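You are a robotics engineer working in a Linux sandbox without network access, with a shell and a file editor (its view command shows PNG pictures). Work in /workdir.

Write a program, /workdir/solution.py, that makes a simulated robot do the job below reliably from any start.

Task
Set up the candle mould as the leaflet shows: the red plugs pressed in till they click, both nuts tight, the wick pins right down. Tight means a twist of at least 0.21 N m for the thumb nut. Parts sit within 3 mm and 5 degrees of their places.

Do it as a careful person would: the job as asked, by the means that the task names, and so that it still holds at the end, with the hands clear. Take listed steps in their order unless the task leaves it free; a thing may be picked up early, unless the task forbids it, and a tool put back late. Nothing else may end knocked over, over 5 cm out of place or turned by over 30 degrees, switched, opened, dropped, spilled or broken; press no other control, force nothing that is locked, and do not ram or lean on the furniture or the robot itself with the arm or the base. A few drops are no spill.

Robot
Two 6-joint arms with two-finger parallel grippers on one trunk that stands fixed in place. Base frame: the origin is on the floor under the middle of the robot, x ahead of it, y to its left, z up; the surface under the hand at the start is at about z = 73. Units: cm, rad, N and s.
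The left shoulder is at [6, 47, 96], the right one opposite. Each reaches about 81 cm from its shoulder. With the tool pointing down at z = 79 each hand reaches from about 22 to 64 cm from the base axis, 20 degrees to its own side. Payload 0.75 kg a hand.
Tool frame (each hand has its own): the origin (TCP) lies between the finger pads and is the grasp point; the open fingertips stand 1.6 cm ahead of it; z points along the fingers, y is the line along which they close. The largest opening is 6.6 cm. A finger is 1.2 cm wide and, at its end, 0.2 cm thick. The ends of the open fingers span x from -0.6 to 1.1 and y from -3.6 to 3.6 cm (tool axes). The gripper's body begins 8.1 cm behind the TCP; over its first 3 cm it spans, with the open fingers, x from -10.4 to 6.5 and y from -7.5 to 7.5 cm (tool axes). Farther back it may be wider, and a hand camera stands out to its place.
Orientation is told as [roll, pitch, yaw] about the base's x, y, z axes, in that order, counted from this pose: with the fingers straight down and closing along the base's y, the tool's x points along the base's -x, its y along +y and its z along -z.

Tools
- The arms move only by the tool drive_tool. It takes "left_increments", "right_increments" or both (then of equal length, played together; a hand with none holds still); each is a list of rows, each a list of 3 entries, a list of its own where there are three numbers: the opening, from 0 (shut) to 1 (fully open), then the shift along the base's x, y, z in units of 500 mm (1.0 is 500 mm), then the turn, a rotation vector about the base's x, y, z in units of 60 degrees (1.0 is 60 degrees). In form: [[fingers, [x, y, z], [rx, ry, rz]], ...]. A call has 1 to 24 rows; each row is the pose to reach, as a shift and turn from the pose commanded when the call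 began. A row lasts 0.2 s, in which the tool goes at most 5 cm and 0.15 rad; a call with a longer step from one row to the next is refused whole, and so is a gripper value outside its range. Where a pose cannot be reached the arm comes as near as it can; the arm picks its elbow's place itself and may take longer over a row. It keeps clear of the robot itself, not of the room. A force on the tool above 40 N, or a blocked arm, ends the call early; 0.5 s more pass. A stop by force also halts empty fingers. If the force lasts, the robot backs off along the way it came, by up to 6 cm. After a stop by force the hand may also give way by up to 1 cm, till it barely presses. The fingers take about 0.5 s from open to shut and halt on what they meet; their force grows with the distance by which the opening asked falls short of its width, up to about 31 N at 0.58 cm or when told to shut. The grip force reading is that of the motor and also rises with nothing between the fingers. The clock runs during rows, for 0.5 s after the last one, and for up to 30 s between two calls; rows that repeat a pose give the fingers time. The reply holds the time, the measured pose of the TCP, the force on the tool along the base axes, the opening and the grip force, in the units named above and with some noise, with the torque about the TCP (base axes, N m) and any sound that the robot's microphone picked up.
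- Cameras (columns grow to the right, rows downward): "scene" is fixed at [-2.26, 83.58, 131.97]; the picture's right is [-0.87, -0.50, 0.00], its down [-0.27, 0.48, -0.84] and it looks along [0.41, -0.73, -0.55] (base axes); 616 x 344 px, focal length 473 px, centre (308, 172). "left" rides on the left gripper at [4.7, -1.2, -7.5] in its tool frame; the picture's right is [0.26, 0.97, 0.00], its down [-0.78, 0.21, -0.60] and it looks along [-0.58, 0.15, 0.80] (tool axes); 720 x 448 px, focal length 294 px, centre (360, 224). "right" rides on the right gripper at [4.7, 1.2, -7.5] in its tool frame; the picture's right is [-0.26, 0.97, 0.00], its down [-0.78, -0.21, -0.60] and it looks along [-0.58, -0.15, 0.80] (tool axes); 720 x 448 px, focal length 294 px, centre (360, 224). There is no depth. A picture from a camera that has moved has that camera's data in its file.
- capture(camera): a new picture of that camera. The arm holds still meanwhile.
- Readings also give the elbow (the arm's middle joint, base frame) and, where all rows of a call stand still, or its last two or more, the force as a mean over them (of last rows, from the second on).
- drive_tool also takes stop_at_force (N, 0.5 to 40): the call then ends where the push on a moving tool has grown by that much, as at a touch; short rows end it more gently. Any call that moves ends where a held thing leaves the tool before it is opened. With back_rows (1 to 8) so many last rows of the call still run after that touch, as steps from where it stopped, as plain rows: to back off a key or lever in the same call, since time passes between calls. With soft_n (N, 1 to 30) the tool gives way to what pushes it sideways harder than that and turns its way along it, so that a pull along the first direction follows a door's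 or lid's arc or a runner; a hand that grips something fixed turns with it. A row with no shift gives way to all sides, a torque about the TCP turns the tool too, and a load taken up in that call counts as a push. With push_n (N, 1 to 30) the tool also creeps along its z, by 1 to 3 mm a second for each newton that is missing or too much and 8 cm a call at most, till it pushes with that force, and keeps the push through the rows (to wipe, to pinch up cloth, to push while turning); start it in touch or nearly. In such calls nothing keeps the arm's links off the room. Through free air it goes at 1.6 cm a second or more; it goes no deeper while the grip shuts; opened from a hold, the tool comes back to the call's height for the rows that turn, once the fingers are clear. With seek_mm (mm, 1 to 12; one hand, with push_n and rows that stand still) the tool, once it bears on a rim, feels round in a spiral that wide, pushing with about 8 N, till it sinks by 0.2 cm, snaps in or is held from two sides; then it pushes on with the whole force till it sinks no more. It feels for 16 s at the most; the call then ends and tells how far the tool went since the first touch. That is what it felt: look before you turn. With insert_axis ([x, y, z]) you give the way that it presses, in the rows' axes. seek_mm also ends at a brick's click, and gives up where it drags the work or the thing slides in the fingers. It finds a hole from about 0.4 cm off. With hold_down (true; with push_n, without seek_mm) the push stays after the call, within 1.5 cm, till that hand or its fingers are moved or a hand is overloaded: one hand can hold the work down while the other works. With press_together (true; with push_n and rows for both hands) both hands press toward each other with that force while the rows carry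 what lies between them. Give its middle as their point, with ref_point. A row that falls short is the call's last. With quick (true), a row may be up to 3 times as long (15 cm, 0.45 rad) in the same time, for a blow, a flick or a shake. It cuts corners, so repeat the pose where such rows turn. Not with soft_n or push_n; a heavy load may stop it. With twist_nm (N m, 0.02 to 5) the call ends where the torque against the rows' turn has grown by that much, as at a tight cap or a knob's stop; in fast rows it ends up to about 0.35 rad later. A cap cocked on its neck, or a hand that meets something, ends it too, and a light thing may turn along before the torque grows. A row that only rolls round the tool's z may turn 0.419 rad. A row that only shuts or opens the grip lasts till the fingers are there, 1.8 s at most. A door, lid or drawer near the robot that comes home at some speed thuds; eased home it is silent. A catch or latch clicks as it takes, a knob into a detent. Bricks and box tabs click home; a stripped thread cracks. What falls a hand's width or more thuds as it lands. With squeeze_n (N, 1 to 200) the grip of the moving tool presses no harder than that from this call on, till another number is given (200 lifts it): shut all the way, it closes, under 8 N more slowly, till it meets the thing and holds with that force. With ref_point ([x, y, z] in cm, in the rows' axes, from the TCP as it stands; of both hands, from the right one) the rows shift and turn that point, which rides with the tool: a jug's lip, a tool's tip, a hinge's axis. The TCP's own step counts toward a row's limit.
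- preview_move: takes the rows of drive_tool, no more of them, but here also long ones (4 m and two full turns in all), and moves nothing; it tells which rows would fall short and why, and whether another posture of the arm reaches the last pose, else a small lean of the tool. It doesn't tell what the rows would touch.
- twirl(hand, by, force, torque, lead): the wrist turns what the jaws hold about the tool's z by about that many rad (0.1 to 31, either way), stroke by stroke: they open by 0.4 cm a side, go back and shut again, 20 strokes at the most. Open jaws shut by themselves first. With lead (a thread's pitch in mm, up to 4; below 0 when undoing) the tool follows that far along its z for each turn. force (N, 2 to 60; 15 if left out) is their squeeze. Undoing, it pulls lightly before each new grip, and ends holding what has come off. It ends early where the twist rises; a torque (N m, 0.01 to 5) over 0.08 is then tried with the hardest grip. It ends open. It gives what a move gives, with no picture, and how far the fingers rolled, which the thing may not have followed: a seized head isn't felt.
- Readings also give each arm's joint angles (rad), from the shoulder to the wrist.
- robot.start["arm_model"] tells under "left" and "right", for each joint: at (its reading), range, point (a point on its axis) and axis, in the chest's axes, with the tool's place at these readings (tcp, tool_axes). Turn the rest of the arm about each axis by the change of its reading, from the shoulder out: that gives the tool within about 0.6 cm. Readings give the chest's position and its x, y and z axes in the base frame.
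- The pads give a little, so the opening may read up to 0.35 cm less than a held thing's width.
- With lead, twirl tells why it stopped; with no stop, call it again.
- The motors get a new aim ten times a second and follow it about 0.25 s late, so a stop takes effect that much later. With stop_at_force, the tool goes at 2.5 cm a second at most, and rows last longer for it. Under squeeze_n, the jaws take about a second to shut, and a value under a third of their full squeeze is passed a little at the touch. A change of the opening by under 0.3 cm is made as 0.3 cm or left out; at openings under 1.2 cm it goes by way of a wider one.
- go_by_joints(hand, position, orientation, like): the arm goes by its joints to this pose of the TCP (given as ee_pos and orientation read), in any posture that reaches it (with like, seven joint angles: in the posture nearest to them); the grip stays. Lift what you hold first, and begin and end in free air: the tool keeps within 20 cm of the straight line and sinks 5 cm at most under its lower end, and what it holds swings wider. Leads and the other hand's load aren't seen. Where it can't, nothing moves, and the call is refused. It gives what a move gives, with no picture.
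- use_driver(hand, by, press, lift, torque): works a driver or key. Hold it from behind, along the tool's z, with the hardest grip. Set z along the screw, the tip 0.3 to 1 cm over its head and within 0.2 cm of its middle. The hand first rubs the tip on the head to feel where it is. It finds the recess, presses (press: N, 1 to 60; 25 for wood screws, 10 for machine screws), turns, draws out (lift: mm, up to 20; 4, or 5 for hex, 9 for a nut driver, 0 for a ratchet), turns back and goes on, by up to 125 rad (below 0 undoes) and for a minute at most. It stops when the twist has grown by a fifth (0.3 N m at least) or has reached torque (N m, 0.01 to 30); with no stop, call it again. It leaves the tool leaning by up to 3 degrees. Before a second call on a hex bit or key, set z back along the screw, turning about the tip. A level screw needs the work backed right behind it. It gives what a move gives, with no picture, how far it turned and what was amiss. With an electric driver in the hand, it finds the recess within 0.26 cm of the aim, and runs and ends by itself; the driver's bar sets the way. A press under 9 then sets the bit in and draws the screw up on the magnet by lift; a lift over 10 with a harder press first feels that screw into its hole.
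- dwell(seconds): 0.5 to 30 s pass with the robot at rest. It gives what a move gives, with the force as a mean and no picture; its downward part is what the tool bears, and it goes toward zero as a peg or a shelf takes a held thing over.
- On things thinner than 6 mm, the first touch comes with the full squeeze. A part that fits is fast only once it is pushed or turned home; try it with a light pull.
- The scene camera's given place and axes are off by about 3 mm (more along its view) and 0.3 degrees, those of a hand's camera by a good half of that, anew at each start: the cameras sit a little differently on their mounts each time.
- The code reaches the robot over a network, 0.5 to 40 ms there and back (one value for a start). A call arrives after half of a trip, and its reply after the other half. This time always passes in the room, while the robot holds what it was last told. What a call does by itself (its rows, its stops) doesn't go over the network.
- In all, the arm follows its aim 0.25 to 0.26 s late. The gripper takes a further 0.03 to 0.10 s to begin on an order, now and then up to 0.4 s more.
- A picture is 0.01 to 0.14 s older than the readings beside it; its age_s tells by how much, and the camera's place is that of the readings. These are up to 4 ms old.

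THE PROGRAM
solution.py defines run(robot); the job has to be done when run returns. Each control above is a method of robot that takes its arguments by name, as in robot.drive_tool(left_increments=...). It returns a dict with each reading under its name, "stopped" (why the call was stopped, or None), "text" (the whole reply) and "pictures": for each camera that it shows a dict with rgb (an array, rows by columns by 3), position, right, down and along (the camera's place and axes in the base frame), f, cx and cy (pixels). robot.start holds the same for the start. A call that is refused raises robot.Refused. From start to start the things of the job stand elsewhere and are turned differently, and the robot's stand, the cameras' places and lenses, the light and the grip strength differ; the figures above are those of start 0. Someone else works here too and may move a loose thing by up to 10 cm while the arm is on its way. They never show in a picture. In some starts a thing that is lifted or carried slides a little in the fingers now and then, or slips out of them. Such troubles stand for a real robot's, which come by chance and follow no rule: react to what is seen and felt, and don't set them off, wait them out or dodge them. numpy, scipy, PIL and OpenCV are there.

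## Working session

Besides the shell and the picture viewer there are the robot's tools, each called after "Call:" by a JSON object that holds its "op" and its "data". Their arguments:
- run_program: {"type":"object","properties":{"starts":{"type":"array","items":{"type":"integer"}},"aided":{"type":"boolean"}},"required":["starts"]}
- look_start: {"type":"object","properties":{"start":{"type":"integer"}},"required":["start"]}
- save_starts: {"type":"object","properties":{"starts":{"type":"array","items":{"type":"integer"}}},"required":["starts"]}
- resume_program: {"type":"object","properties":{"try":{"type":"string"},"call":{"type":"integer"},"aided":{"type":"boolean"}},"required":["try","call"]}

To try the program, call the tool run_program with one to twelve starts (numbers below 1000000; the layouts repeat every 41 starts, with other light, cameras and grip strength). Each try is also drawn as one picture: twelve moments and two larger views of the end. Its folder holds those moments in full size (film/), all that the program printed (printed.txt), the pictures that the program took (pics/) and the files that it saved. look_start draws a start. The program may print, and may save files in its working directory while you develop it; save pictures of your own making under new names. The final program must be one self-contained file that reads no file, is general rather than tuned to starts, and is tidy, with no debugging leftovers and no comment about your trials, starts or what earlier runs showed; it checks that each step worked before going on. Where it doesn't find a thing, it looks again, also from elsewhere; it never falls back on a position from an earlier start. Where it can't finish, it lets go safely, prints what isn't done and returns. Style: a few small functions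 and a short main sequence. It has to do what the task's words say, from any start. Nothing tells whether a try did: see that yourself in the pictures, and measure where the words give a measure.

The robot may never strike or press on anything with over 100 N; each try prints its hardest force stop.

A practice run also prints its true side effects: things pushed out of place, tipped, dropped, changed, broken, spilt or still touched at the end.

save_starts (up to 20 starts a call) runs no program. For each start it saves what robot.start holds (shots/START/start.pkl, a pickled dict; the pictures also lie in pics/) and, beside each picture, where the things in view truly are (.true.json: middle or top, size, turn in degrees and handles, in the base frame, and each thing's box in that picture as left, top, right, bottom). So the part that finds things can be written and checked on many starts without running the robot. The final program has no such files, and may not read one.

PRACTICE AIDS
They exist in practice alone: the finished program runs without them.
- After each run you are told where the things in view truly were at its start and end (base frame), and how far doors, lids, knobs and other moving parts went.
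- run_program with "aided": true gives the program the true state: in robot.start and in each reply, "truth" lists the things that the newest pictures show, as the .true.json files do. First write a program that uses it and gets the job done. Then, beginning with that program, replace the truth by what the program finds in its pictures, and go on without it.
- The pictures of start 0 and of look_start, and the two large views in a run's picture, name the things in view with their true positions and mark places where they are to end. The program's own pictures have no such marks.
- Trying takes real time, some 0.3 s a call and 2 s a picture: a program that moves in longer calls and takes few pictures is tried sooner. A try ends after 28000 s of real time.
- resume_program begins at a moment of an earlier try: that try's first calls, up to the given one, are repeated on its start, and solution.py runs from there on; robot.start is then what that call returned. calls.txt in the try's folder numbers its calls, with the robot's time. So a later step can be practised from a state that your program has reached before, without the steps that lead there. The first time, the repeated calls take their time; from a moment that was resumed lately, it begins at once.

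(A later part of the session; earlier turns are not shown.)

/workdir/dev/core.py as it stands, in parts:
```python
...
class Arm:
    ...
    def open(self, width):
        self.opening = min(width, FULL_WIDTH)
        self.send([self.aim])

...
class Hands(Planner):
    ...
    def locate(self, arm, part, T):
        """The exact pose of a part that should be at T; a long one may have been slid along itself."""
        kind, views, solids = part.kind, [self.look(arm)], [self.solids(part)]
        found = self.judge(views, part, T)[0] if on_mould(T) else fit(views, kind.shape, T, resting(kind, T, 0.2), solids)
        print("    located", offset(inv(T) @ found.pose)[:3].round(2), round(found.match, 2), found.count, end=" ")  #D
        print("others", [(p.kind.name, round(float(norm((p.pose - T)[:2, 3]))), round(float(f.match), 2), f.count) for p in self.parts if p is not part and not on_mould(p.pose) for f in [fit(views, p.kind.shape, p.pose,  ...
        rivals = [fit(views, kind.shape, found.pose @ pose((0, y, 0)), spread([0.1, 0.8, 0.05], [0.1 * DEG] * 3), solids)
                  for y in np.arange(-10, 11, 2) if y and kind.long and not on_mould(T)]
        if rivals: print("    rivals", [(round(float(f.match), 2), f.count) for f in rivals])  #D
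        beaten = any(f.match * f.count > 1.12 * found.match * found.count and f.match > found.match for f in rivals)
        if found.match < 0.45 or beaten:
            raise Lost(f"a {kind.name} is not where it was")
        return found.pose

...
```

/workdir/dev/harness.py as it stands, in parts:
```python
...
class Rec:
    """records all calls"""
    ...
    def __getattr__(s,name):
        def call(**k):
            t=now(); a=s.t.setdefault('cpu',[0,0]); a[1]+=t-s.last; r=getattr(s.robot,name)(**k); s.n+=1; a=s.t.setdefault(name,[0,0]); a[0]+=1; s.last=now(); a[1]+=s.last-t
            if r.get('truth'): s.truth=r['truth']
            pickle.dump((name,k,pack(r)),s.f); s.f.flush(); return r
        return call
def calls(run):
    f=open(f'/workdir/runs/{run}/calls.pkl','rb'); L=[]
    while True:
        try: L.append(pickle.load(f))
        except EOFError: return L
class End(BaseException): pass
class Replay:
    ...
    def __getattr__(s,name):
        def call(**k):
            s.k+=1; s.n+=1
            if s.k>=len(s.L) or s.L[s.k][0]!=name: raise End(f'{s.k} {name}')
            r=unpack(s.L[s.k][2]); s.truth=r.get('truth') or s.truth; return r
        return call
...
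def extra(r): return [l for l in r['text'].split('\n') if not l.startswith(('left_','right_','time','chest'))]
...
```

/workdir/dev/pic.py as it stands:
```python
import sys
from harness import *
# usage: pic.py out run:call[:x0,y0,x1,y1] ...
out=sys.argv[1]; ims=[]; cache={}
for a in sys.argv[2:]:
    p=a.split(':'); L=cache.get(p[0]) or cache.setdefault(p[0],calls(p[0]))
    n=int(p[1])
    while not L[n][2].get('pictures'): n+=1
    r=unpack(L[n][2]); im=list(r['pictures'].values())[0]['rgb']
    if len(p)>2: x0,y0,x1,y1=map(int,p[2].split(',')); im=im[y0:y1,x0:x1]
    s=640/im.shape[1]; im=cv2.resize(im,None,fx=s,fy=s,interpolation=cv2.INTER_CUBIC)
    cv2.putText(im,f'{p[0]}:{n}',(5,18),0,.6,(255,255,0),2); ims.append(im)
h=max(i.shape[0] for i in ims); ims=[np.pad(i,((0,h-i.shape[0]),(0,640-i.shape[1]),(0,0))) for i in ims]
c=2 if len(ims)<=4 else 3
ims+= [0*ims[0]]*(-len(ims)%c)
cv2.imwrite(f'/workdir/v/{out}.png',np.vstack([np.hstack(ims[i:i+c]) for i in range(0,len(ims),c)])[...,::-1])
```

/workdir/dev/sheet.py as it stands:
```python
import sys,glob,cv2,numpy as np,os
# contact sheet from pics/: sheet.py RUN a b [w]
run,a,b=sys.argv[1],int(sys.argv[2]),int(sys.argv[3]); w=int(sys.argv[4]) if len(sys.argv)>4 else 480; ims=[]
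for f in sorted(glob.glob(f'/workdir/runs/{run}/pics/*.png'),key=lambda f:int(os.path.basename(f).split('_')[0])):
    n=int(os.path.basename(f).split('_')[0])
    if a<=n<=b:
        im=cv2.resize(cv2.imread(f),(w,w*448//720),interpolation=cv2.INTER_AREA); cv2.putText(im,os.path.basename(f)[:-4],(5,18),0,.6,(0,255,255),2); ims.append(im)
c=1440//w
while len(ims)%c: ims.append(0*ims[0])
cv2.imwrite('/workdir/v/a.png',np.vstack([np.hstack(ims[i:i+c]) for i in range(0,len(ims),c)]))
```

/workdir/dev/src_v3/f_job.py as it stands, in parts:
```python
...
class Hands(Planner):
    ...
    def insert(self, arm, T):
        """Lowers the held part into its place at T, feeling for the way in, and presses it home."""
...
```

View /workdir/v/a.png

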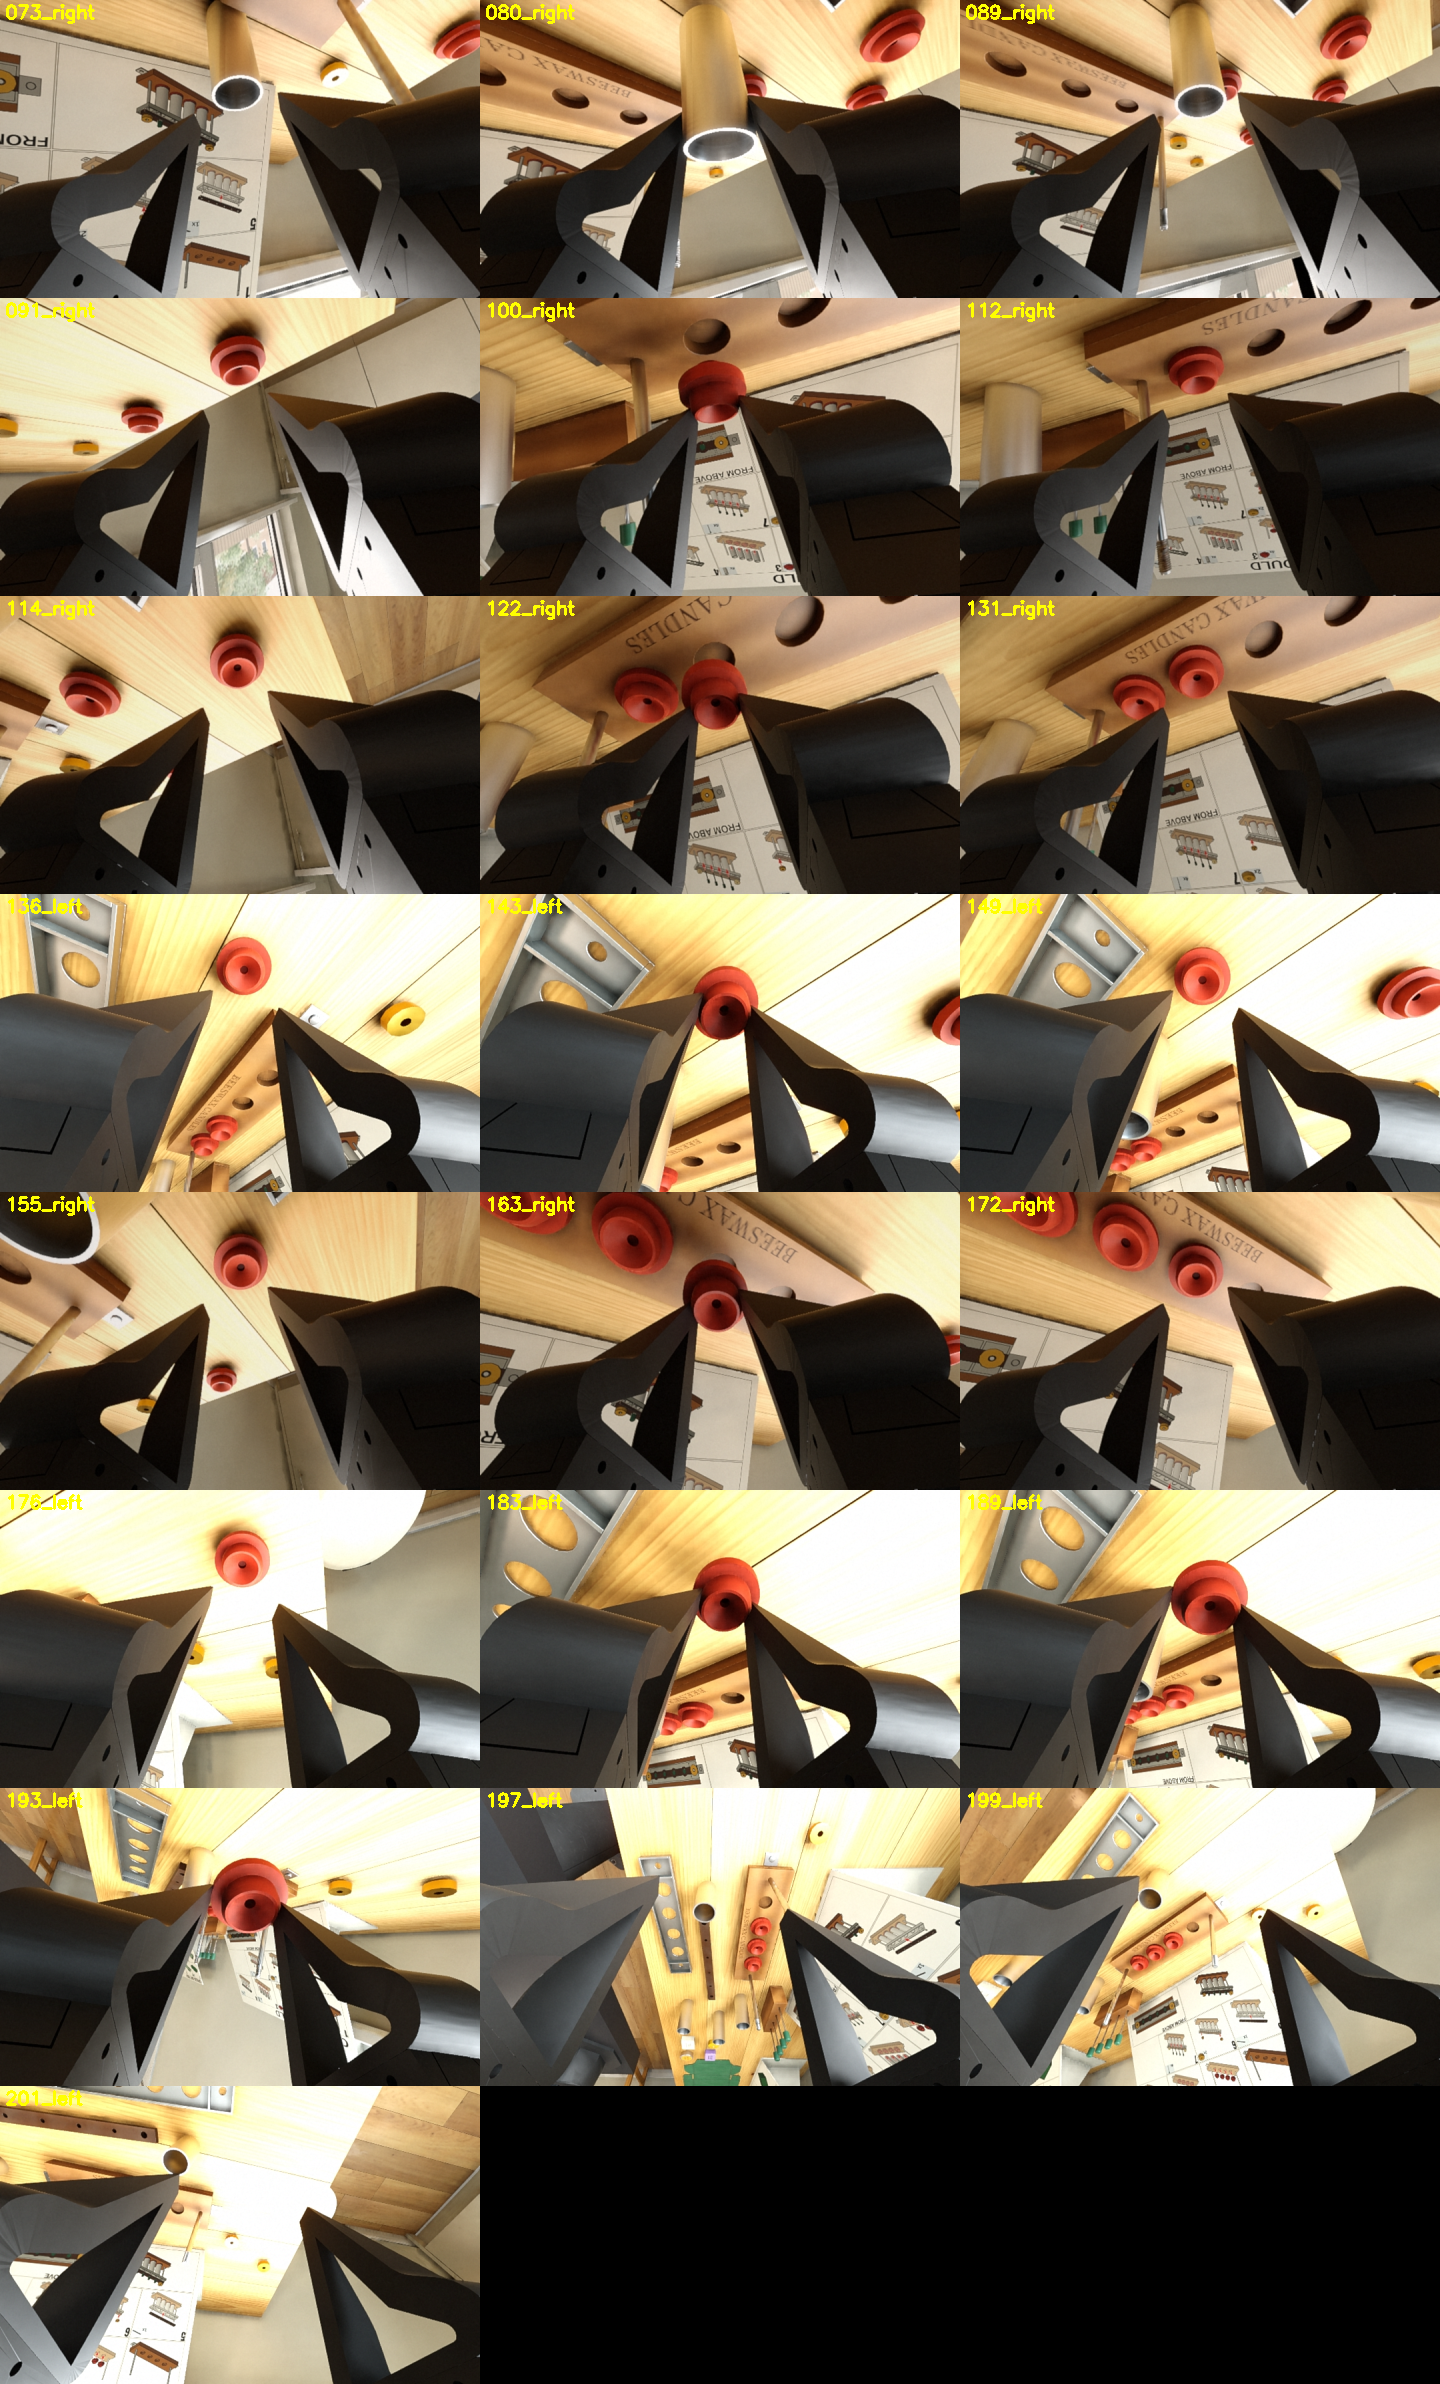

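```bash
cd /workdir/dev; ls ../runs/031_start135/pics | grep png | tr '\n' ' '; python sheet.py 031_start135 68 215 360
```

```text
000_left.png 000_right.png 000_scene.png 009_left.png 012_left.png 014_left.png 016_left.png 019_left.png 021_left.png 024_left.png 026_left.png 029_left.png 031_left.png 034_left.png 036_left.png 040_right.png 043_right.png 045_right.png 048_right.png 050_right.png 053_right.png 055_right.png 058_right.png 060_right.png 063_right.png 065_right.png 067_right.png 073_right.png 083_right.png 090_right.png 095_left.png 102_left.png 110_left.png 115_right.png 124_right.png 136_right.png 140_left.png 148_left.png 155_left.png 160_right.png 169_right.png 192_left.png 194_left.png 197_left.png 202_right.png 212_right.png 214_right.png 217_right.png 220_right.png 231_right.png 233_right.png 235_right.png 238_right.png 249_right.png 251_right.png 253_right.png 256_right.png 263_right.png 280_right.png 282_right.png 284_right.png 287_right.png 293_right.png 299_right.png 304_right.png 310_right.png 326_right.png 329_right.png 331_right.png 334_right.png 345_right.png 347_right.png 349_right.png 351_right.png 358_right.png 376_right.png 378_right.png 380_right.png 383_right.png 390_right.png 406_right.png 409_right.png 411_right.png 413_right.png 419_right.png 437_right.png 439_right.png 441_right.png 444_right.png 455_right.png 457_right.png 459_right.png 
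```

View /workdir/v/a.png

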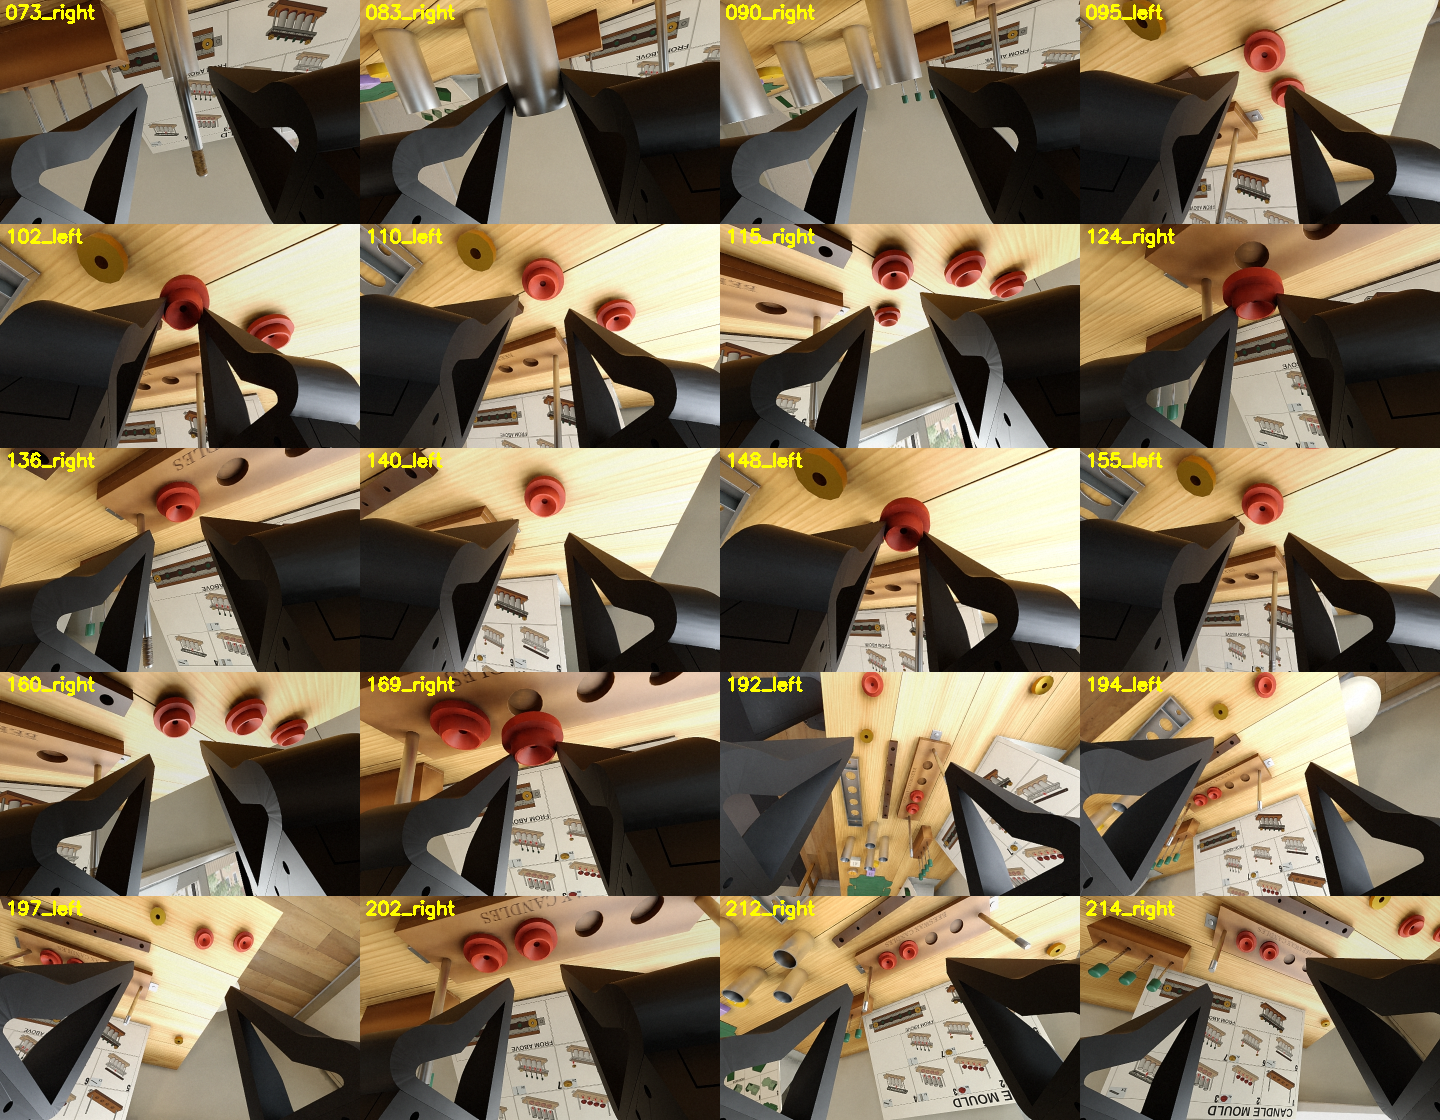

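```bash
cd /workdir/dev; sed -i '/print("others", /d' ../src/f_job.py; sed -i 's/round(found.match, 2), found.count, end=" ")  #D/round(found.match, 2), found.count)  #D/' ../src/f_job.py; bash mk.sh; python build.py; cmp final.py ../runs/031_start135/solution.py && echo same
cat > sol_lim.py <<'EOF'
import os
for v in ('OMP_NUM_THREADS','OPENBLAS_NUM_THREADS'): os.environ[v]='1'
import sys; sys.path.insert(0,'/workdir/dev')
import core, traceback
from harness import *
cv2.setNumThreads(1)
class Lim(Rec):
    def capture(s,**k):
        if s.n>LIMIT: raise End('limit')
        return Rec.__getattr__(s,'capture')(**k)
LIMIT=258
def run(robot):
    r=Lim(robot); so=sys.stdout; sys.stdout=open('log.txt','w',buffering=1)
    try: core.run(r)
    except End: pass
    except Exception: print('CRASH',traceback.format_exc()[-700:])
    finally:
        sys.stdout=so
        print(''.join(l for l in open('log.txt') if not l.startswith((' ','=','left','right','leaflet'))))
EOF
cp sol_lim.py ../solution.py
```

```text
1890 lines
same
```

Call:
{"op": "run_program", "data": {"starts": [124,135,157], "aided": true}}

```text
start 124: the program ran to its end; ended at 528 s after 260 calls; force stops 0; side effects: mould plug2 on the floor; picture: runs/032_start124/film.png
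truly, at the start (base frame, cm): pouring pan middle [32.3, -9.2, 73.7], turned -84.0 degrees; wick bar middle [40.1, -19.8, 73.6], turned -85.0 degrees; mould tube middle [55.9, -5.1, 77.2], turned 173.0 degrees; wick pin middle [58.2, -29.5, 80.0], turned -90.0 degrees; mould tube middle [43.8, -41.6, 77.2], turned 135.0 degrees; wick pin middle [58.2, -32.9, 80.0], turned -90.0 degrees; mould tube middle [34.5, -36.3, 77.2], turned -7.0 degrees; wick pin middle [58.2, -36.3, 80.0], turned -90.0 degrees; mould tube middle [49.3, -33.1, 77.2], turned 24.0 degrees; wick pin middle [58.2, -39.7, 80.0], turned -90.0 degrees; rubber plug middle [35.2, 18.3, 74.2], turned -76.0 degrees; rubber plug middle [31.5, 10.8, 74.2], turned -100.0 degrees; rubber plug middle [47.8, 18.2, 74.2], turned 113.0 degrees; rubber plug middle [42.2, 5.4, 74.2], turned 3.0 degrees; thumb nut middle [62.1, 17.8, 73.7], turned 163.0 degrees; thumb nut middle [56.4, 8.9, 73.7], turned -51.0 degrees
truly, at the end (base frame, cm): pouring pan middle [32.3, -9.2, 73.7], turned -84.0 degrees; wick bar middle [40.1, -19.8, 73.6], turned -85.0 degrees; mould tube middle [39.5, -1.6, 77.2], turned -174.0 degrees; wick pin middle [58.2, -29.5, 80.0], turned -90.0 degrees; mould tube middle [43.8, -41.6, 77.2], turned 135.0 degrees; wick pin middle [58.2, -32.9, 80.0], turned -90.0 degrees; mould tube middle [34.5, -36.3, 77.2], turned -7.0 degrees; wick pin middle [58.2, -36.3, 80.0], turned -90.0 degrees; mould tube middle [49.3, -33.1, 77.2], turned 24.0 degrees; wick pin middle [58.2, -39.7, 80.0], turned -90.0 degrees; rubber plug middle [50.2, -17.5, 75.4], turned -138.0 degrees; rubber plug middle [50.2, -12.5, 75.4], turned -175.0 degrees; rubber plug middle [50.2, -7.5, 75.4], turned -5.0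 degrees; thumb nut middle [62.1, 17.8, 73.7], turned 163.0 degrees; thumb nut middle [56.4, 8.9, 73.7], turned -51.0 degrees; tea packet middle [33.7, -59.0, 73.9], turned -90.0 degrees
Trying again, since a plug is not where it was left.

start 135: the program ran to its end; ended at 551 s after 265 calls; force stops 0; side effects: mould tube0 is still touched; picture: runs/032_start135/film.png
truly, at the start (base frame, cm): pouring pan middle [36.7, -13.3, 73.7], turned -84.0 degrees; wick bar middle [46.8, -7.1, 73.6], turned -86.0 degrees; mould tube middle [60.7, -16.7, 77.2], turned -94.0 degrees; wick pin middle [63.2, -24.5, 80.0], turned -90.0 degrees; mould tube middle [45.0, -41.7, 77.2], turned -113.0 degrees; wick pin middle [63.2, -27.9, 80.0], turned -90.0 degrees; mould tube middle [49.6, -33.7, 77.2], turned -61.0 degrees; wick pin middle [63.2, -31.3, 80.0], turned -90.0 degrees; mould tube middle [36.4, -36.6, 77.2], turned -41.0 degrees; wick pin middle [63.2, -34.7, 80.0], turned -90.0 degrees; rubber plug middle [37.6, 24.4, 74.2], turned -58.0 degrees; rubber plug middle [40.1, 16.4, 74.2], turned -113.0 degrees; rubber plug middle [51.9, 15.7, 74.2], turned -90.0 degrees; rubber plug middle [46.2, 15.0, 74.2], turned -90.0 degrees; thumb nut middle [71.1, 22.7, 73.7], turned 38.0 degrees; thumb nut middle [39.7, 6.5, 73.7], turned 124.0 degrees
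truly, at the end (base frame, cm): pouring pan middle [36.7, -13.3, 73.7], turned -84.0 degrees; wick bar middle [44.5, -1.6, 73.6], turned -90.0 degrees; mould tube middle [55.2, 2.5, 81.2], turned -61.0 degrees; mould tube middle [45.0, -41.7, 77.2], turned -113.0 degrees; rubber plug middle [55.2, 2.5, 75.4], turned -46.0 degrees; rubber plug middle [55.2, -2.5, 75.4], turned -156.0 degrees; rubber plug middle [55.2, -7.5, 75.4], turned -153.0 degrees; rubber plug middle [55.2, -12.5, 75.4], turned -164.0 degrees; thumb nut middle [71.1, 22.7, 73.7], turned 38.0 degrees; thumb nut middle [39.7, 6.5, 73.7], turned 124.0 degrees; mould leaflet middle [78.5, -8.5, 86.3], turned -90.0 degrees
Trying again, since the fingers got no good hold of a plug.

start 157: the program ran to its end; ended at 534 s after 259 calls; force stops 0; side effects: none; picture: runs/032_start157/film.png
truly, at the start (base frame, cm): pouring pan middle [24.7, 7.9, 73.7], turned -91.0 degrees; wick bar middle [34.7, 3.7, 73.6], turned -87.0 degrees; mould tube middle [31.3, -31.7, 77.2], turned -7.0 degrees; wick pin middle [48.2, -14.5, 80.0], turned -90.0 degrees; mould tube middle [33.1, -20.4, 77.2], turned -77.0 degrees; wick pin middle [48.2, -17.9, 80.0], turned -90.0 degrees; mould tube middle [55.1, -28.3, 77.2], turned 58.0 degrees; wick pin middle [48.2, -21.3, 80.0], turned -90.0 degrees; mould tube middle [39.2, -19.2, 77.2], turned -126.0 degrees; wick pin middle [48.2, -24.7, 80.0], turned -90.0 degrees; rubber plug middle [24.0, 26.9, 74.2], turned -76.0 degrees; rubber plug middle [32.2, 32.4, 74.2], turned -92.0 degrees; rubber plug middle [40.4, 25.7, 74.2], turned -85.0 degrees; thumb nut middle [38.4, 32.3, 73.7], turned 126.0 degrees; thumb nut middle [46.6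, 23.2, 73.7], turned -96.0 degrees; mould leaflet middle [60.8, 2.1, 86.3], turned -89.0 degrees
truly, at the end (base frame, cm): pouring pan middle [40.1, 5.1, 84.8], turned 90.0 degrees; wick bar middle [35.0, -0.2, 73.6], turned -88.0 degrees; mould tube middle [40.2, -2.5, 79.8], turned 37.0 degrees; wick pin middle [48.2, -14.5, 80.0], turned -90.0 degrees; mould tube middle [40.2, 7.5, 79.8], turned -124.0 degrees; wick pin middle [48.2, -17.9, 80.0], turned -90.0 degrees; mould tube middle [40.2, 2.5, 79.8], turned 104.0 degrees; wick pin middle [48.2, -21.3, 80.0], turned -90.0 degrees; mould tube middle [40.2, 12.4, 79.8], turned -58.0 degrees; wick pin middle [48.2, -24.7, 80.0], turned -90.0 degrees; rubber plug middle [40.2, 12.5, 75.4], turned -180.0 degrees; rubber plug middle [40.2, 2.5, 75.4], turned -118.0 degrees; rubber plug middle [40.2, 7.5, 75.4], turned -112.0 degrees; rubber plug middle [40.2, -2.5, 75.4], turned -99.0 degrees; thumb nut middle [38.4, 32.3, 73.7], turned 126.0 degrees; thumb nut middle [46.6, 23.2, 73.7], turned -96.0 degrees
```

```bash
cd /workdir/dev; grep -n -A14 "pick plug" ../runs/032_start124/log.txt | cut -c1-230 | tail -50; echo; sed -n 22,120p ../runs/032_start135/log.txt | cut -c1-230
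```

```text
38-      probe [0.1  0.06 1.39] [ 0.5 -0.1 -0.5] [-6.1, -3.6, 3.3] 2.73 0
39-      down [0.09 0.04 1.38] [ 0.1 -0.2 -0.2] [-4.0, -2.3, 4.5] 2.76 0
40-      22 [-0.02  0.02  1.01] [ 0.2  0.1 -0.3] [0.1, 0.0, 20.4] 2.79 0
41-      26 [ 0.01 -0.    0.93] [ 0.2  0.2 -0. ] [-0.4, -0.8, 26.5] 2.79 1
42-    check plug [-0.4  0.   0.2] [ 0.  -0.1 -0. ] 0.76 0.77 49 error 0.02         true-est [0. 0. 0.] -138.0 0
43:  pick plug [-18.8  20.7   0. ] right tilt 20 0 hd 66 to [ 0.  -2.5  1.2] hd -10 cost 0.6 t 195.4 call 89
44-    located [ 0.03  0.02 -0.03] 0.87 70
45-       settle [0.8]
46-    width 2.48 10.0 off [0.12 0.08 0.22]
47-    in hand [ 0.2 -0.2  0.6] [0.2 0.5 0. ] [0.77, 0.77] 49 base [(0.82, 65)] [-0.  -0.1 -0.1] 
48-         true-est [-0.1  0.1 -0.5] -175.0 0
49-       settle [0.6]
50-      probe [0.09 0.03 1.7 ] [ 0.2 -0.3  0.1] [-3.1, -1.6, 9.0] 2.76 1
51-      down [0.07 0.03 1.71] [ 0.2 -0.2  0. ] [-1.7, -2.6, 4.9] 2.76 1
52-      22 [0.   0.01 1.05] [ 0.2  0.1 -0.1] [2.5, 0.2, 20.7] 2.76 2
53-    check plug [-0.4 -0.1  0.2] [ 0.2  0.2 -0. ] 0.84 0.86 52 error 0.03         true-est [0. 0. 0.] -175.0 0
54:  pick plug [-8.  15.3  0. ] left tilt 0 0 hd -73 to [-12.8  16.4   0. ] hd -52 cost 0.2 t 53.7 call 106
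55-    located [-0.04 -0.01 -0.01] 0.76 74
56-       settle [0.6]
57-    width 2.6 11.5 off [-0.02 -0.04 -0.12]
58-    in hand [0.4 0.3 0. ] [ 0.2 -0.5  0. ] [0.77, 0.76] 53 base [(1.0, 46)] [-0.1  0.  -0.2] 
59-         true-est [-0.2 -0.9 -0.2] 23.0 1
60-       settle [0.5]
61-    check plug [-0.4 -0.7 -0.4] [ 0.2 -0.  -0. ] 0.87 0.83 74 error 0.05         true-est [-0.3 -0.2  0. ] 24.0 0
62:  pick plug [-12.8  16.4   0. ] right tilt 10 0 hd 72 to [0.  2.5 1.2] hd 42 cost 0.5 t 231.2 call 122
63-    located [-0.07  0.07 -0.  ] 0.89 75
64-       settle [0.1]
65-    width 2.51 11.2 off [-0.12 -0.01  0.01]
66-    in hand [ 0.5 -0.3  0.3] [-0.2 -0.6 -0. ] [0.81, 0.83] 45 base [(0.68, 37)] [0.1 0.1 0.2] 
67-         true-est [-0.2 -0.9 -0.1] -6.0 0
68-       settle [0.6]
69-      probe [-0.02 -0.01  1.34] [-0.2 -0.1  0.1] [-2.3, -1.6, 3.1] 2.76 2
70-      down [-0.02 -0.    1.35] [-0.1 -0.2  0. ] [0.5, -0.4, 1.2] 2.76 2
71-      22 [0.06 0.03 1.2 ] [-0.1 -0.2  0. ] [-1.0, 0.1, 24.3] 2.79 3
72-    check plug [-0.4 -0.1  0.4] [-0.   0.1 -0. ] 0.9 0.9 58 error 0.04         true-est [0. 0. 0.] -5.0 0
73:  pick plug [-2.4 28.2  0. ] left tilt 10 0 hd -34 to [-10.8  14.4   0. ] hd -52 cost 0.0 t 261.4 call 141
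74-    located [-0.03  0.03 -0.03] 0.84 75
75-       settle [1.3]
76-    width 2.54 11.3 off [-0.14  0.07  0.02]
77-    in hand [ 0.9  0.3 -0.1] [-0.3 -0.1  0.1] [0.86, 0.86] 46 base [(1.0, 28)] [-0.1 -0.1  0.1] 
78-         true-est [0.2 0.2 0.6] 96.0 0
79-       settle [0.3]
80-    check plug [-0.3 -0.9 -0.7] [-0.   0.1 -0. ] 0.22 0.2 74 error 0.07         true-est [-4.3  8.8 48. ] 96.0 8
81-    check plug [-0.2 -1.3 -0.3] [-0.1  0.1  0. ] 0.21 0.24 140 error 0.03         true-est [-24.3 111.8  97. ] 73.0 41
82-Trying again, since a plug is not where it was left.
83-    check plug [-0.4 -5.9  1.7] [ 0.2 -0.   0. ] 0.34 0.33 183 error 0.17         true-est [  0. -50.   0.] -5.0 0
84-    check plug [-0.3 -6.3  2.3] [ 0.2 -0.1  0. ] 0.29 0.29 361 error 0.24         true-est [  0. -50.   0.] -5.0 0
85-    check plug [ 0.5 -3.9  4.2] [ 0.1 -0.5  0. ] 0.25 0.26 1282 error 0.44         true-est [  0. -50.   0.] -5.0 0
86-    check plug [-0.6  6.4  1.9] [-0.3 -0.1 -0. ] 0.28 0.21 193 error 0.2         true-est [  0. -50.   0.] -5.0 0
87-    check plug [ 0.2 -8.5 -1.8] [ 0.5 -0.1  0. ] 0.29 0.22 321 error 0.2         true-est [  0. -50.   0.] -5.0 0

== checkpoint explored call 55 t 98.5 {'cpu': (0, 9), 'go_by_joints': (2, 2), 'drive_tool': (29, 85), 'capture': (24, 30)}
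  pick tube [  5.5 -11.7   0.1] right tilt 66 0 hd 5 to [-10.8 -20.8   0. ] hd -7 cost 1.7 t 98.5 call 55
    located [0.15 0.02 0.02] 0.7 58
       settle [1.3]
    width 3.33 32.9 off [ 0.57 -0.1   0.2 ]
    in hand [-0.2 -1.   0.6] [-0.6 -0.1  0. ] [0.88, 0.88] 26 base [(1.0, 19)] [ 0.  0. -0.] 
         true-est [-1.2  0.  -0.7] -106.0 1
       settle [0.8]
    check tube [0.7 0.5 0.4] [-0.  -0.7 -0. ] 0.82 0.77 66 error 0.06         true-est [-0.   0.5 -0.5] -106.0 0
  pick plug [-9. 20.  0.] left tilt 10 0 hd -38 to [-10.8  15.2   0. ] hd -43 cost 0.0 t 53.4 call 71
    located [-0.01  0.04  0.01] 0.87 75
       settle [0.6]
    width 2.55 10.8 off [-0.04 -0.01 -0.  ]
    in hand [0.5 0.3 0.1] [-0.  -0.2  0. ] [0.91, 0.91] 47 base [(1.0, 44)] [ 0.   0.1 -0.2] 
         true-est [-0.3 -0.8 -0.1] -94.0 0
       settle [0.7]
    check plug [-0.7 -1.3  0.1] [-0.   0.2 -0. ] 0.9 0.9 75 error 0.02         true-est [-1.  -0.5  0. ] -94.0 0
  pick plug [-10.8  15.2   0. ] right tilt 35 0 hd 56 to [ 0.  -7.5  1.2] hd -13 cost 0.9 t 171.9 call 87
    located [-0.14  0.08 -0.01] 0.91 66
       settle [0.6]
    width 2.44 11.5 off [0.5  0.02 0.29]
    in hand [ 0.3 -0.   2.1] [ 0.2 -0.8  0. ] [0.82, 0.84] 53 base [(0.78, 50)] [-0.  -0.1 -0.1] 
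         true-est [ 0.4  0.1 -0.7] -163.0 0
       settle [0.4]
      probe [0.17 0.1  1.9 ] [-0.  -0.4  0.2] [-5.4, -4.9, 6.7] 2.81 0
    in hand [-0.6 -0.2  0.1] [-0.3  2.2  0. ] [0.84, 0.84] 54 base [(0.7, 49)] [-0.1  0.1 -0.1] 
         true-est [ 0.4 -0.  -0.2] -163.0 4
       settle [1.4, 1.1]
      probe [0.02 0.04 1.44] [ 0.1 -0.1 -0.1] [-1.2, -1.3, 1.4] 2.81 0
      down [0.03 0.05 1.44] [ 0.  -0.2 -0.3] [-2.4, -1.4, 1.9] 2.81 0
      22 [-0.05  0.04  1.07] [ 0.1  0.3 -0.2] [1.2, -0.7, 20.9] 2.85 0
      26 [-0.04 -0.01  0.99] [ 0.1  0.4 -0.3] [0.0, -0.5, 25.5] 2.85 1
    check plug [-0.4 -0.   0.2] [0.1 0.2 0. ] 0.81 0.85 49 error 0.03         true-est [0. 0. 0.] -164.0 0
  pick plug [-3.3 20.7  0. ] left tilt 20 0 hd -34 to [-10.8  15.2   0. ] hd -43 cost 0.2 t 198.1 call 113
    located [-0.02  0.01  0.01] 0.89 69
       settle [0.5]
    width 0.0 16.3 off [0.15 0.04 0.12]
Trying again, since the fingers got no good hold of a plug.
  found plug [ 1.61 22.03  0.  ] [-0.  0.  1.] 0.86 233
    check plug [-5.5 -2.5  0.9] [ 0.2 -0.3 -0. ] 0.46 0.5 81 error 0.1         true-est [  0. -50.   0.] -164.0 0
    check plug [ 1.8 -2.3  1.5] [0.2 0.2 0. ] 0.37 0.27 123 error 0.16         true-est [   0. -100.    0.] -164.0 0
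    check plug [ 0.2 -4.3  1.7] [0.4 0.  0. ] 0.3 0.31 128 error 0.18         true-est [ 16. 145. -12.] -86.0 0
  pick plug [ 1.6 22.   0. ] left tilt 10 0 hd -30 to [-10.8  15.2   0. ] hd -43 cost 0.0 t 274.8 call 129
    located [ 0.02  0.03 -0.01] 0.85 75
       settle [0.5]
    width 2.55 10.4 off [ 0.03 -0.03  0.04]
    in hand [0.5 0.3 0.1] [-0.1 -0.2 -0. ] [0.88, 0.9] 51 base [(1.0, 45)] [-0.1 -0.1 -0.1] 
         true-est [-0.7  0.1 -0.2] -99.0 0
       settle [0.5]
    check plug [-0.5  0.6  0.2] [-0.   0.3 -0. ] 0.86 0.86 75 error 0.03         true-est [-0.   0.5  0. ] -99.0 0
  pick plug [-10.8  15.2   0. ] right tilt 35 0 hd 56 to [ 0.  -2.5  1.2] hd 3 cost 0.8 t 250.2 call 143
    located [ 0.03  0.03 -0.  ] 0.92 66
       settle [2.2, 1.2]
    width 2.63 10.7 off [0.13 0.   0.16]
    in hand [-0.4 -0.1  1.2] [-0.1 -1.2  0. ] [0.85, 0.82] 50 base [(0.85, 74)] [ 0.2  0.2 -0. ] 
         true-est [ 0.6 -0.1 -1.6] -151.0 1
       settle [1.7, 1.6, 1.7, 1.6, 0.7]
      probe [0.24 0.21 2.02] [ 0.3 -0.6  0.2] [-4.3, -3.7, 7.4] 2.81 1
    in hand [-1.4 -0.2  0.2] [-0.4  3.9  0. ] [0.73, 0.87] 50 base [(0.72, 59)] [ 0.1 -0.1 -0. ] 
         true-est [ 0.5 -0.4 -0.5] -152.0 4
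       settle [1.1, 0.5]
      probe [0.14 0.09 1.89] [-0.1 -0.2 -0.3] [-5.9, -3.6, 6.0] 2.81 1
    in hand [-0.  -0.1 -0. ] [0.  0.5 0. ] [0.83, 0.81] 50 base [(0.73, 58)] [ 0.1  0.  -0. ] 
         true-est [ 0.7 -0.4 -0.3] -152.0 3
       settle [1.3, 1.0]
      probe [0.02 0.03 1.41] [-0.1  0.3 -0.3] [-5.1, -3.3, 5.2] 2.81 1
      down [-0.    0.03  1.41] [-0.1  0.3 -0.2] [-0.5, 0.4, 1.5] 2.81 1
      22 [ 0.   -0.01  1.32] [ 0.2 -0.  -0. ] [0.5, 0.4, 18.9] 2.81 1
      26 [-0.03 -0.03  1.22] [0.3 0.1 0.1] [1.2, 1.1, 24.7] 2.81 2
    check plug [-0.1 -0.1  0. ] [0.  0.1 0. ] 0.78 0.8 49 error 0.0         true-est [0. 0. 0.] -153.0 0
  pick plug [-15.2  21.4   0. ] left tilt 0 0 hd -41 to [-18.8  17.2   0. ] hd -48 cost 0.0 t 307.4 call 180
    located [ 0.01  0.04 -0.  ] 0.9 74
       settle [1.6, 0.5]
    width 2.48 10.7 off [-0.07 -0.06 -0.02]
    in hand [0.5 0.3 0.6] [ 0.1 -0.1  0. ] [0.82, 0.79] 52 base [(0.98, 43)] [-0.2 -0.1 -0.2] 
         true-est [ 0.6  0.4 -1.1] -123.0 0
       settle [1.1]
    check plug [-0.9  0.3  0.1] [ 0.   0.1 -0. ] 0.9 0.9 73 error 0.02         true-est [-0.   0.5  0. ] -123.0 0
  pick plug [-18.8  17.2   0. ] right tilt 28 0 hd 63 to [0.  2.5 1.2] hd 30 cost 0.3 t 380.3 call 197
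    located [-0.02  0.03 -0.02] 0.9 67
       settle [1.2]
    width 2.55 10.4 off [ 0.2  -0.05  0.24]
    in hand [ 1.2 -0.2 -0. ] [0.3 0.3 0. ] [0.85, 0.83] 49 base [(0.81, 48)] [-0.   0.2  0.2] 
         true-est [0.1 0.  0. ] -155.0 1
       settle [1.0]
      probe [0.   0.   1.33] [ 0.1 -0.1  0.1] [-1.7, -2.3, 2.7] 2.81 2
      down [-0.02  0.02  1.35] [ 0.2  0.  -0. ] [-2.5, -2.1, 0.7] 2.81 2
      22 [-0.01 -0.04  0.96] [ 0.1  0.1 -0.1] [2.7, 1.9, 18.8] 2.81 3
    check plug [-0.2 -0.1 -0.2] [0.  0.3 0. ] 0.9 0.96 49 error 0.03         true-est [0. 0. 0.] -156.0 0
  pick plug [-17.6  29.4   0. ] left tilt 42 0 hd -23 to [0.  7.5 1.2] hd -6 cost 1.8 t 407.9 call 215
    located [ 0.   -0.    0.01] 0.85 67
       settle [1.3]
    width 2.55 10.4 off [ 0.46 -0.04  0.09]
    in hand [0.5 0.1 0.5] [-0.2 -0.6 -0.1] [0.85, 0.85] 53 base [(0.82, 45)] [-0.3 -0.5 -0.1] 
         true-est [-0.4  1.3 -0.6] -44.0 0
       settle [2.5, 2.0, 0.8]
      probe [ 0.04 -0.03  1.4 ] [-0.1 -0.1  0.4] [-2.8, 3.1, 2.8] 2.77 3
      down [ 0.05 -0.05  1.39] [-0.  -0.1  0.3] [-0.8, -0.6, 2.0] 2.77 3
      22 [0.04 0.02 1.2 ] [-0.4 -0.   0.4] [-0.1, 2.1, 22.4] 2.77 3
```

```bash
cd /workdir/dev; cat > t47.py <<'EOF'
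import sys
from harness import *
L=calls(sys.argv[1])
for n in range(int(sys.argv[2]),int(sys.argv[3])):
    name,k,r=L[n]; side='left' if 'left_ee_pos' in r else 'right'
    inc=[b for a,b in k.items() if a.endswith('increments')]
    tr=[(t['centre'],t['tilt']) for t in r.get('truth') or [] if t['name']==sys.argv[4]] if len(sys.argv)>4 and name=='capture' else ''
    print(n,name,side,len(inc[0]) if inc else '',(round(inc[0][-1][0]*6.6,2),np.round(np.array(inc[0][-1][1])*50,2).tolist()) if inc else '',k.get('squeeze_n',''),r.get(side+'_ee_pos'),r.get(side+'_contact_force'),r.get(side+'_grip_width'),r.get(side+'_finger_force'),[l for l in extra(r) if 'heard' in l or 'stop' in l],tr)
EOF
python t47.py 032_start124 141 166 "rubber plug"; echo; python t47.py 032_start124 114 123 "rubber plug"; python pic.py a 032_start124:150:230,60,490,260 032_start124:155:230,60,490,260 032_start124:115:230,60,490,260  032_start124:121:230,60,490,260
```

```text
141 capture right    None None None None [] [([50.2, -17.5, 75.4], 0), ([50.2, -12.5, 75.4], 0), ([47.8, 18.2, 74.2], 0), ([50.2, -7.5, 75.4], 0)]
142 drive_tool left 22 (3.35, [-17.46, -33.53, 20.12])  [28.93, 43.0, 103.97] [0.2, 0.4, -0.1] 3.38 0.2 [] 
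143 drive_tool left 4 (3.35, [-3.39, -2.01, -0.2])  [28.92, 43.0, 103.97] [0.5, 0.5, 1.0] 3.38 0.0 [] 
144 drive_tool left 18 (3.35, [18.57, -24.56, -22.3])  [47.46, 18.71, 81.68] [0.9, -0.1, 0.1] 3.38 0.0 [] 
145 capture right    None None None None [] [([50.2, -17.5, 75.4], 0), ([50.2, -12.5, 75.4], 0), ([47.8, 18.2, 74.2], 0), ([50.2, -7.5, 75.4], 0)]
146 drive_tool left 6 (3.35, [1.08, -0.56, -4.25])  [48.0, 18.49, 76.98] [-2.3, 1.7, 1.2] 3.38 0.0 [] 
147 drive_tool left 8 (3.35, [-0.29, 0.51, -1.09])  [47.9, 18.41, 76.22] [-1.3, -0.1, 2.2] 3.38 0.0 [] 
148 drive_tool left 1 (0.0, [0.0, 0.0, 0.0]) 14 [47.87, 18.42, 76.21] [-1.8, 0.9, 6.8] 2.54 11.3 [] 
149 drive_tool left 4 (0.0, [-0.06, -0.34, 2.99])  [47.7, 18.45, 77.9] [1.8, -0.6, -0.8] 2.45 11.7 [] 
150 drive_tool left 14 (0.0, [-8.55, -14.27, -0.69])  [39.56, 4.67, 77.95] [-1.7, 2.1, 0.4] 2.45 12.4 [] 
151 capture right    None None None None [] [([50.2, -17.5, 75.4], 0), ([50.2, -12.5, 75.4], 0), ([39.5, 4.5, 76.0], 0), ([50.2, -7.5, 75.4], 0)]
152 drive_tool left 3 (0.0, [-0.27, 0.39, -1.4])  [39.58, 4.65, 77.09] [0.0, -0.5, 1.1] 2.45 12.8 [] 
153 drive_tool left 8 (0.0, [0.39, 0.3, -0.7])  [39.48, 4.59, 76.38] [0.2, -0.1, 0.8] 2.45 12.3 [] 
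154 drive_tool left 3 (0.0, [-0.04, -0.27, -0.25])  [39.41, 4.69, 76.17] [-2.0, 2.6, 4.8] 2.45 11.7 [] 
155 drive_tool left 3 (3.35, [0.0, 0.0, 0.0])  [39.53, 4.51, 76.07] [-2.8, 0.7, 4.9] 3.41 2.4 [] 
156 drive_tool left 6 (3.35, [-0.61, 0.5, 6.12])  [38.91, 5.2, 80.75] [1.8, -3.5, -0.8] 3.41 2.5 [] 
157 capture right    None None None None [] [([50.2, -17.5, 75.4], 0), ([50.2, -12.5, 75.4], 0), ([39.0, 5.3, 79.0], 8), ([50.2, -7.5, 75.4], 0)]
158 drive_tool left 22 (3.35, [-2.06, 8.98, 5.14])  [36.76, 13.71, 86.76] [1.4, -1.5, -1.2] 3.41 2.1 [] 
159 drive_tool left 5 (3.35, [0.05, 3.26, -2.01])  [36.95, 16.98, 85.45] [0.8, 0.3, 0.9] 3.41 1.7 [] 
160 capture right    None None None None [] [([50.2, -17.5, 75.4], 0), ([50.2, -12.5, 75.4], 0), ([37.0, 15.6, 83.9], 41), ([50.2, -7.5, 75.4], 0)]
161 drive_tool left 22 (3.35, [4.24, -8.95, 14.68])  [41.47, 8.43, 99.54] [-2.1, 3.1, -1.3] 3.41 2.6 [] 
162 drive_tool left 1 (3.35, [0.0, 0.0, 0.0])  [41.47, 8.46, 99.61] [-3.2, 3.4, -1.5] 3.41 2.0 [] 
163 drive_tool left 1 (6.6, [0.0, 0.0, 0.0])  [41.48, 8.4, 99.61] [-2.4, 4.1, -1.7] 6.6 0.0 ['heard: thud'] 
164 capture right    None None None None [] [([50.2, -17.5, 75.4], 0), ([50.2, -12.5, 75.4], 0), ([23.2, 42.3, 25.8], 99), ([50.2, -7.5, 75.4], 0)]
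165 drive_tool left 10 (6.6, [-3.77, 0.37, 0.29])  [37.86, 8.57, 99.22] [0.8, -2.1, -0.2] 6.6 0.0 ['heard: thud, thud'] 

114 drive_tool left 3 (0.0, [0.2, -0.47, 3.42])  [42.2, 5.23, 77.74] [0.2, -0.7, -1.2] 2.48 12.5 [] 
115 drive_tool left 13 (0.0, [-5.02, 0.99, -1.38])  [37.47, 6.33, 77.54] [-1.3, 2.5, -0.2] 2.39 12.4 [] 
116 capture right    None None None None [] [([50.2, -17.5, 75.4], 0), ([50.2, -12.5, 75.4], 0), ([47.8, 18.2, 74.2], 0), ([37.2, 6.5, 75.7], 1)]
117 drive_tool left 3 (0.0, [0.4, 0.18, -0.99])  [37.6, 6.19, 76.84] [-1.9, 2.6, 0.8] 2.39 11.4 [] 
118 drive_tool left 8 (0.0, [-0.3, 0.38, -1.07])  [37.72, 6.16, 76.16] [0.3, -1.0, 0.1] 2.39 11.3 [] 
119 drive_tool left 3 (0.0, [0.0, -0.24, -0.27])  [37.72, 6.19, 76.0] [-2.7, 2.5, 5.3] 2.39 13.2 [] 
120 drive_tool left 3 (3.35, [0.0, 0.0, 0.0])  [37.73, 6.12, 75.97] [-1.2, 1.1, 3.7] 3.38 0.1 [] 
121 drive_tool left 5 (3.35, [0.29, -0.49, 6.73])  [37.63, 6.21, 80.74] [0.2, 0.5, -1.8] 3.38 0.1 [] 
122 capture right    None None None None [] [([50.2, -17.5, 75.4], 0), ([50.2, -12.5, 75.4], 0), ([47.8, 18.2, 74.2], 0), ([37.4, 6.4, 74.2], 0)]
```

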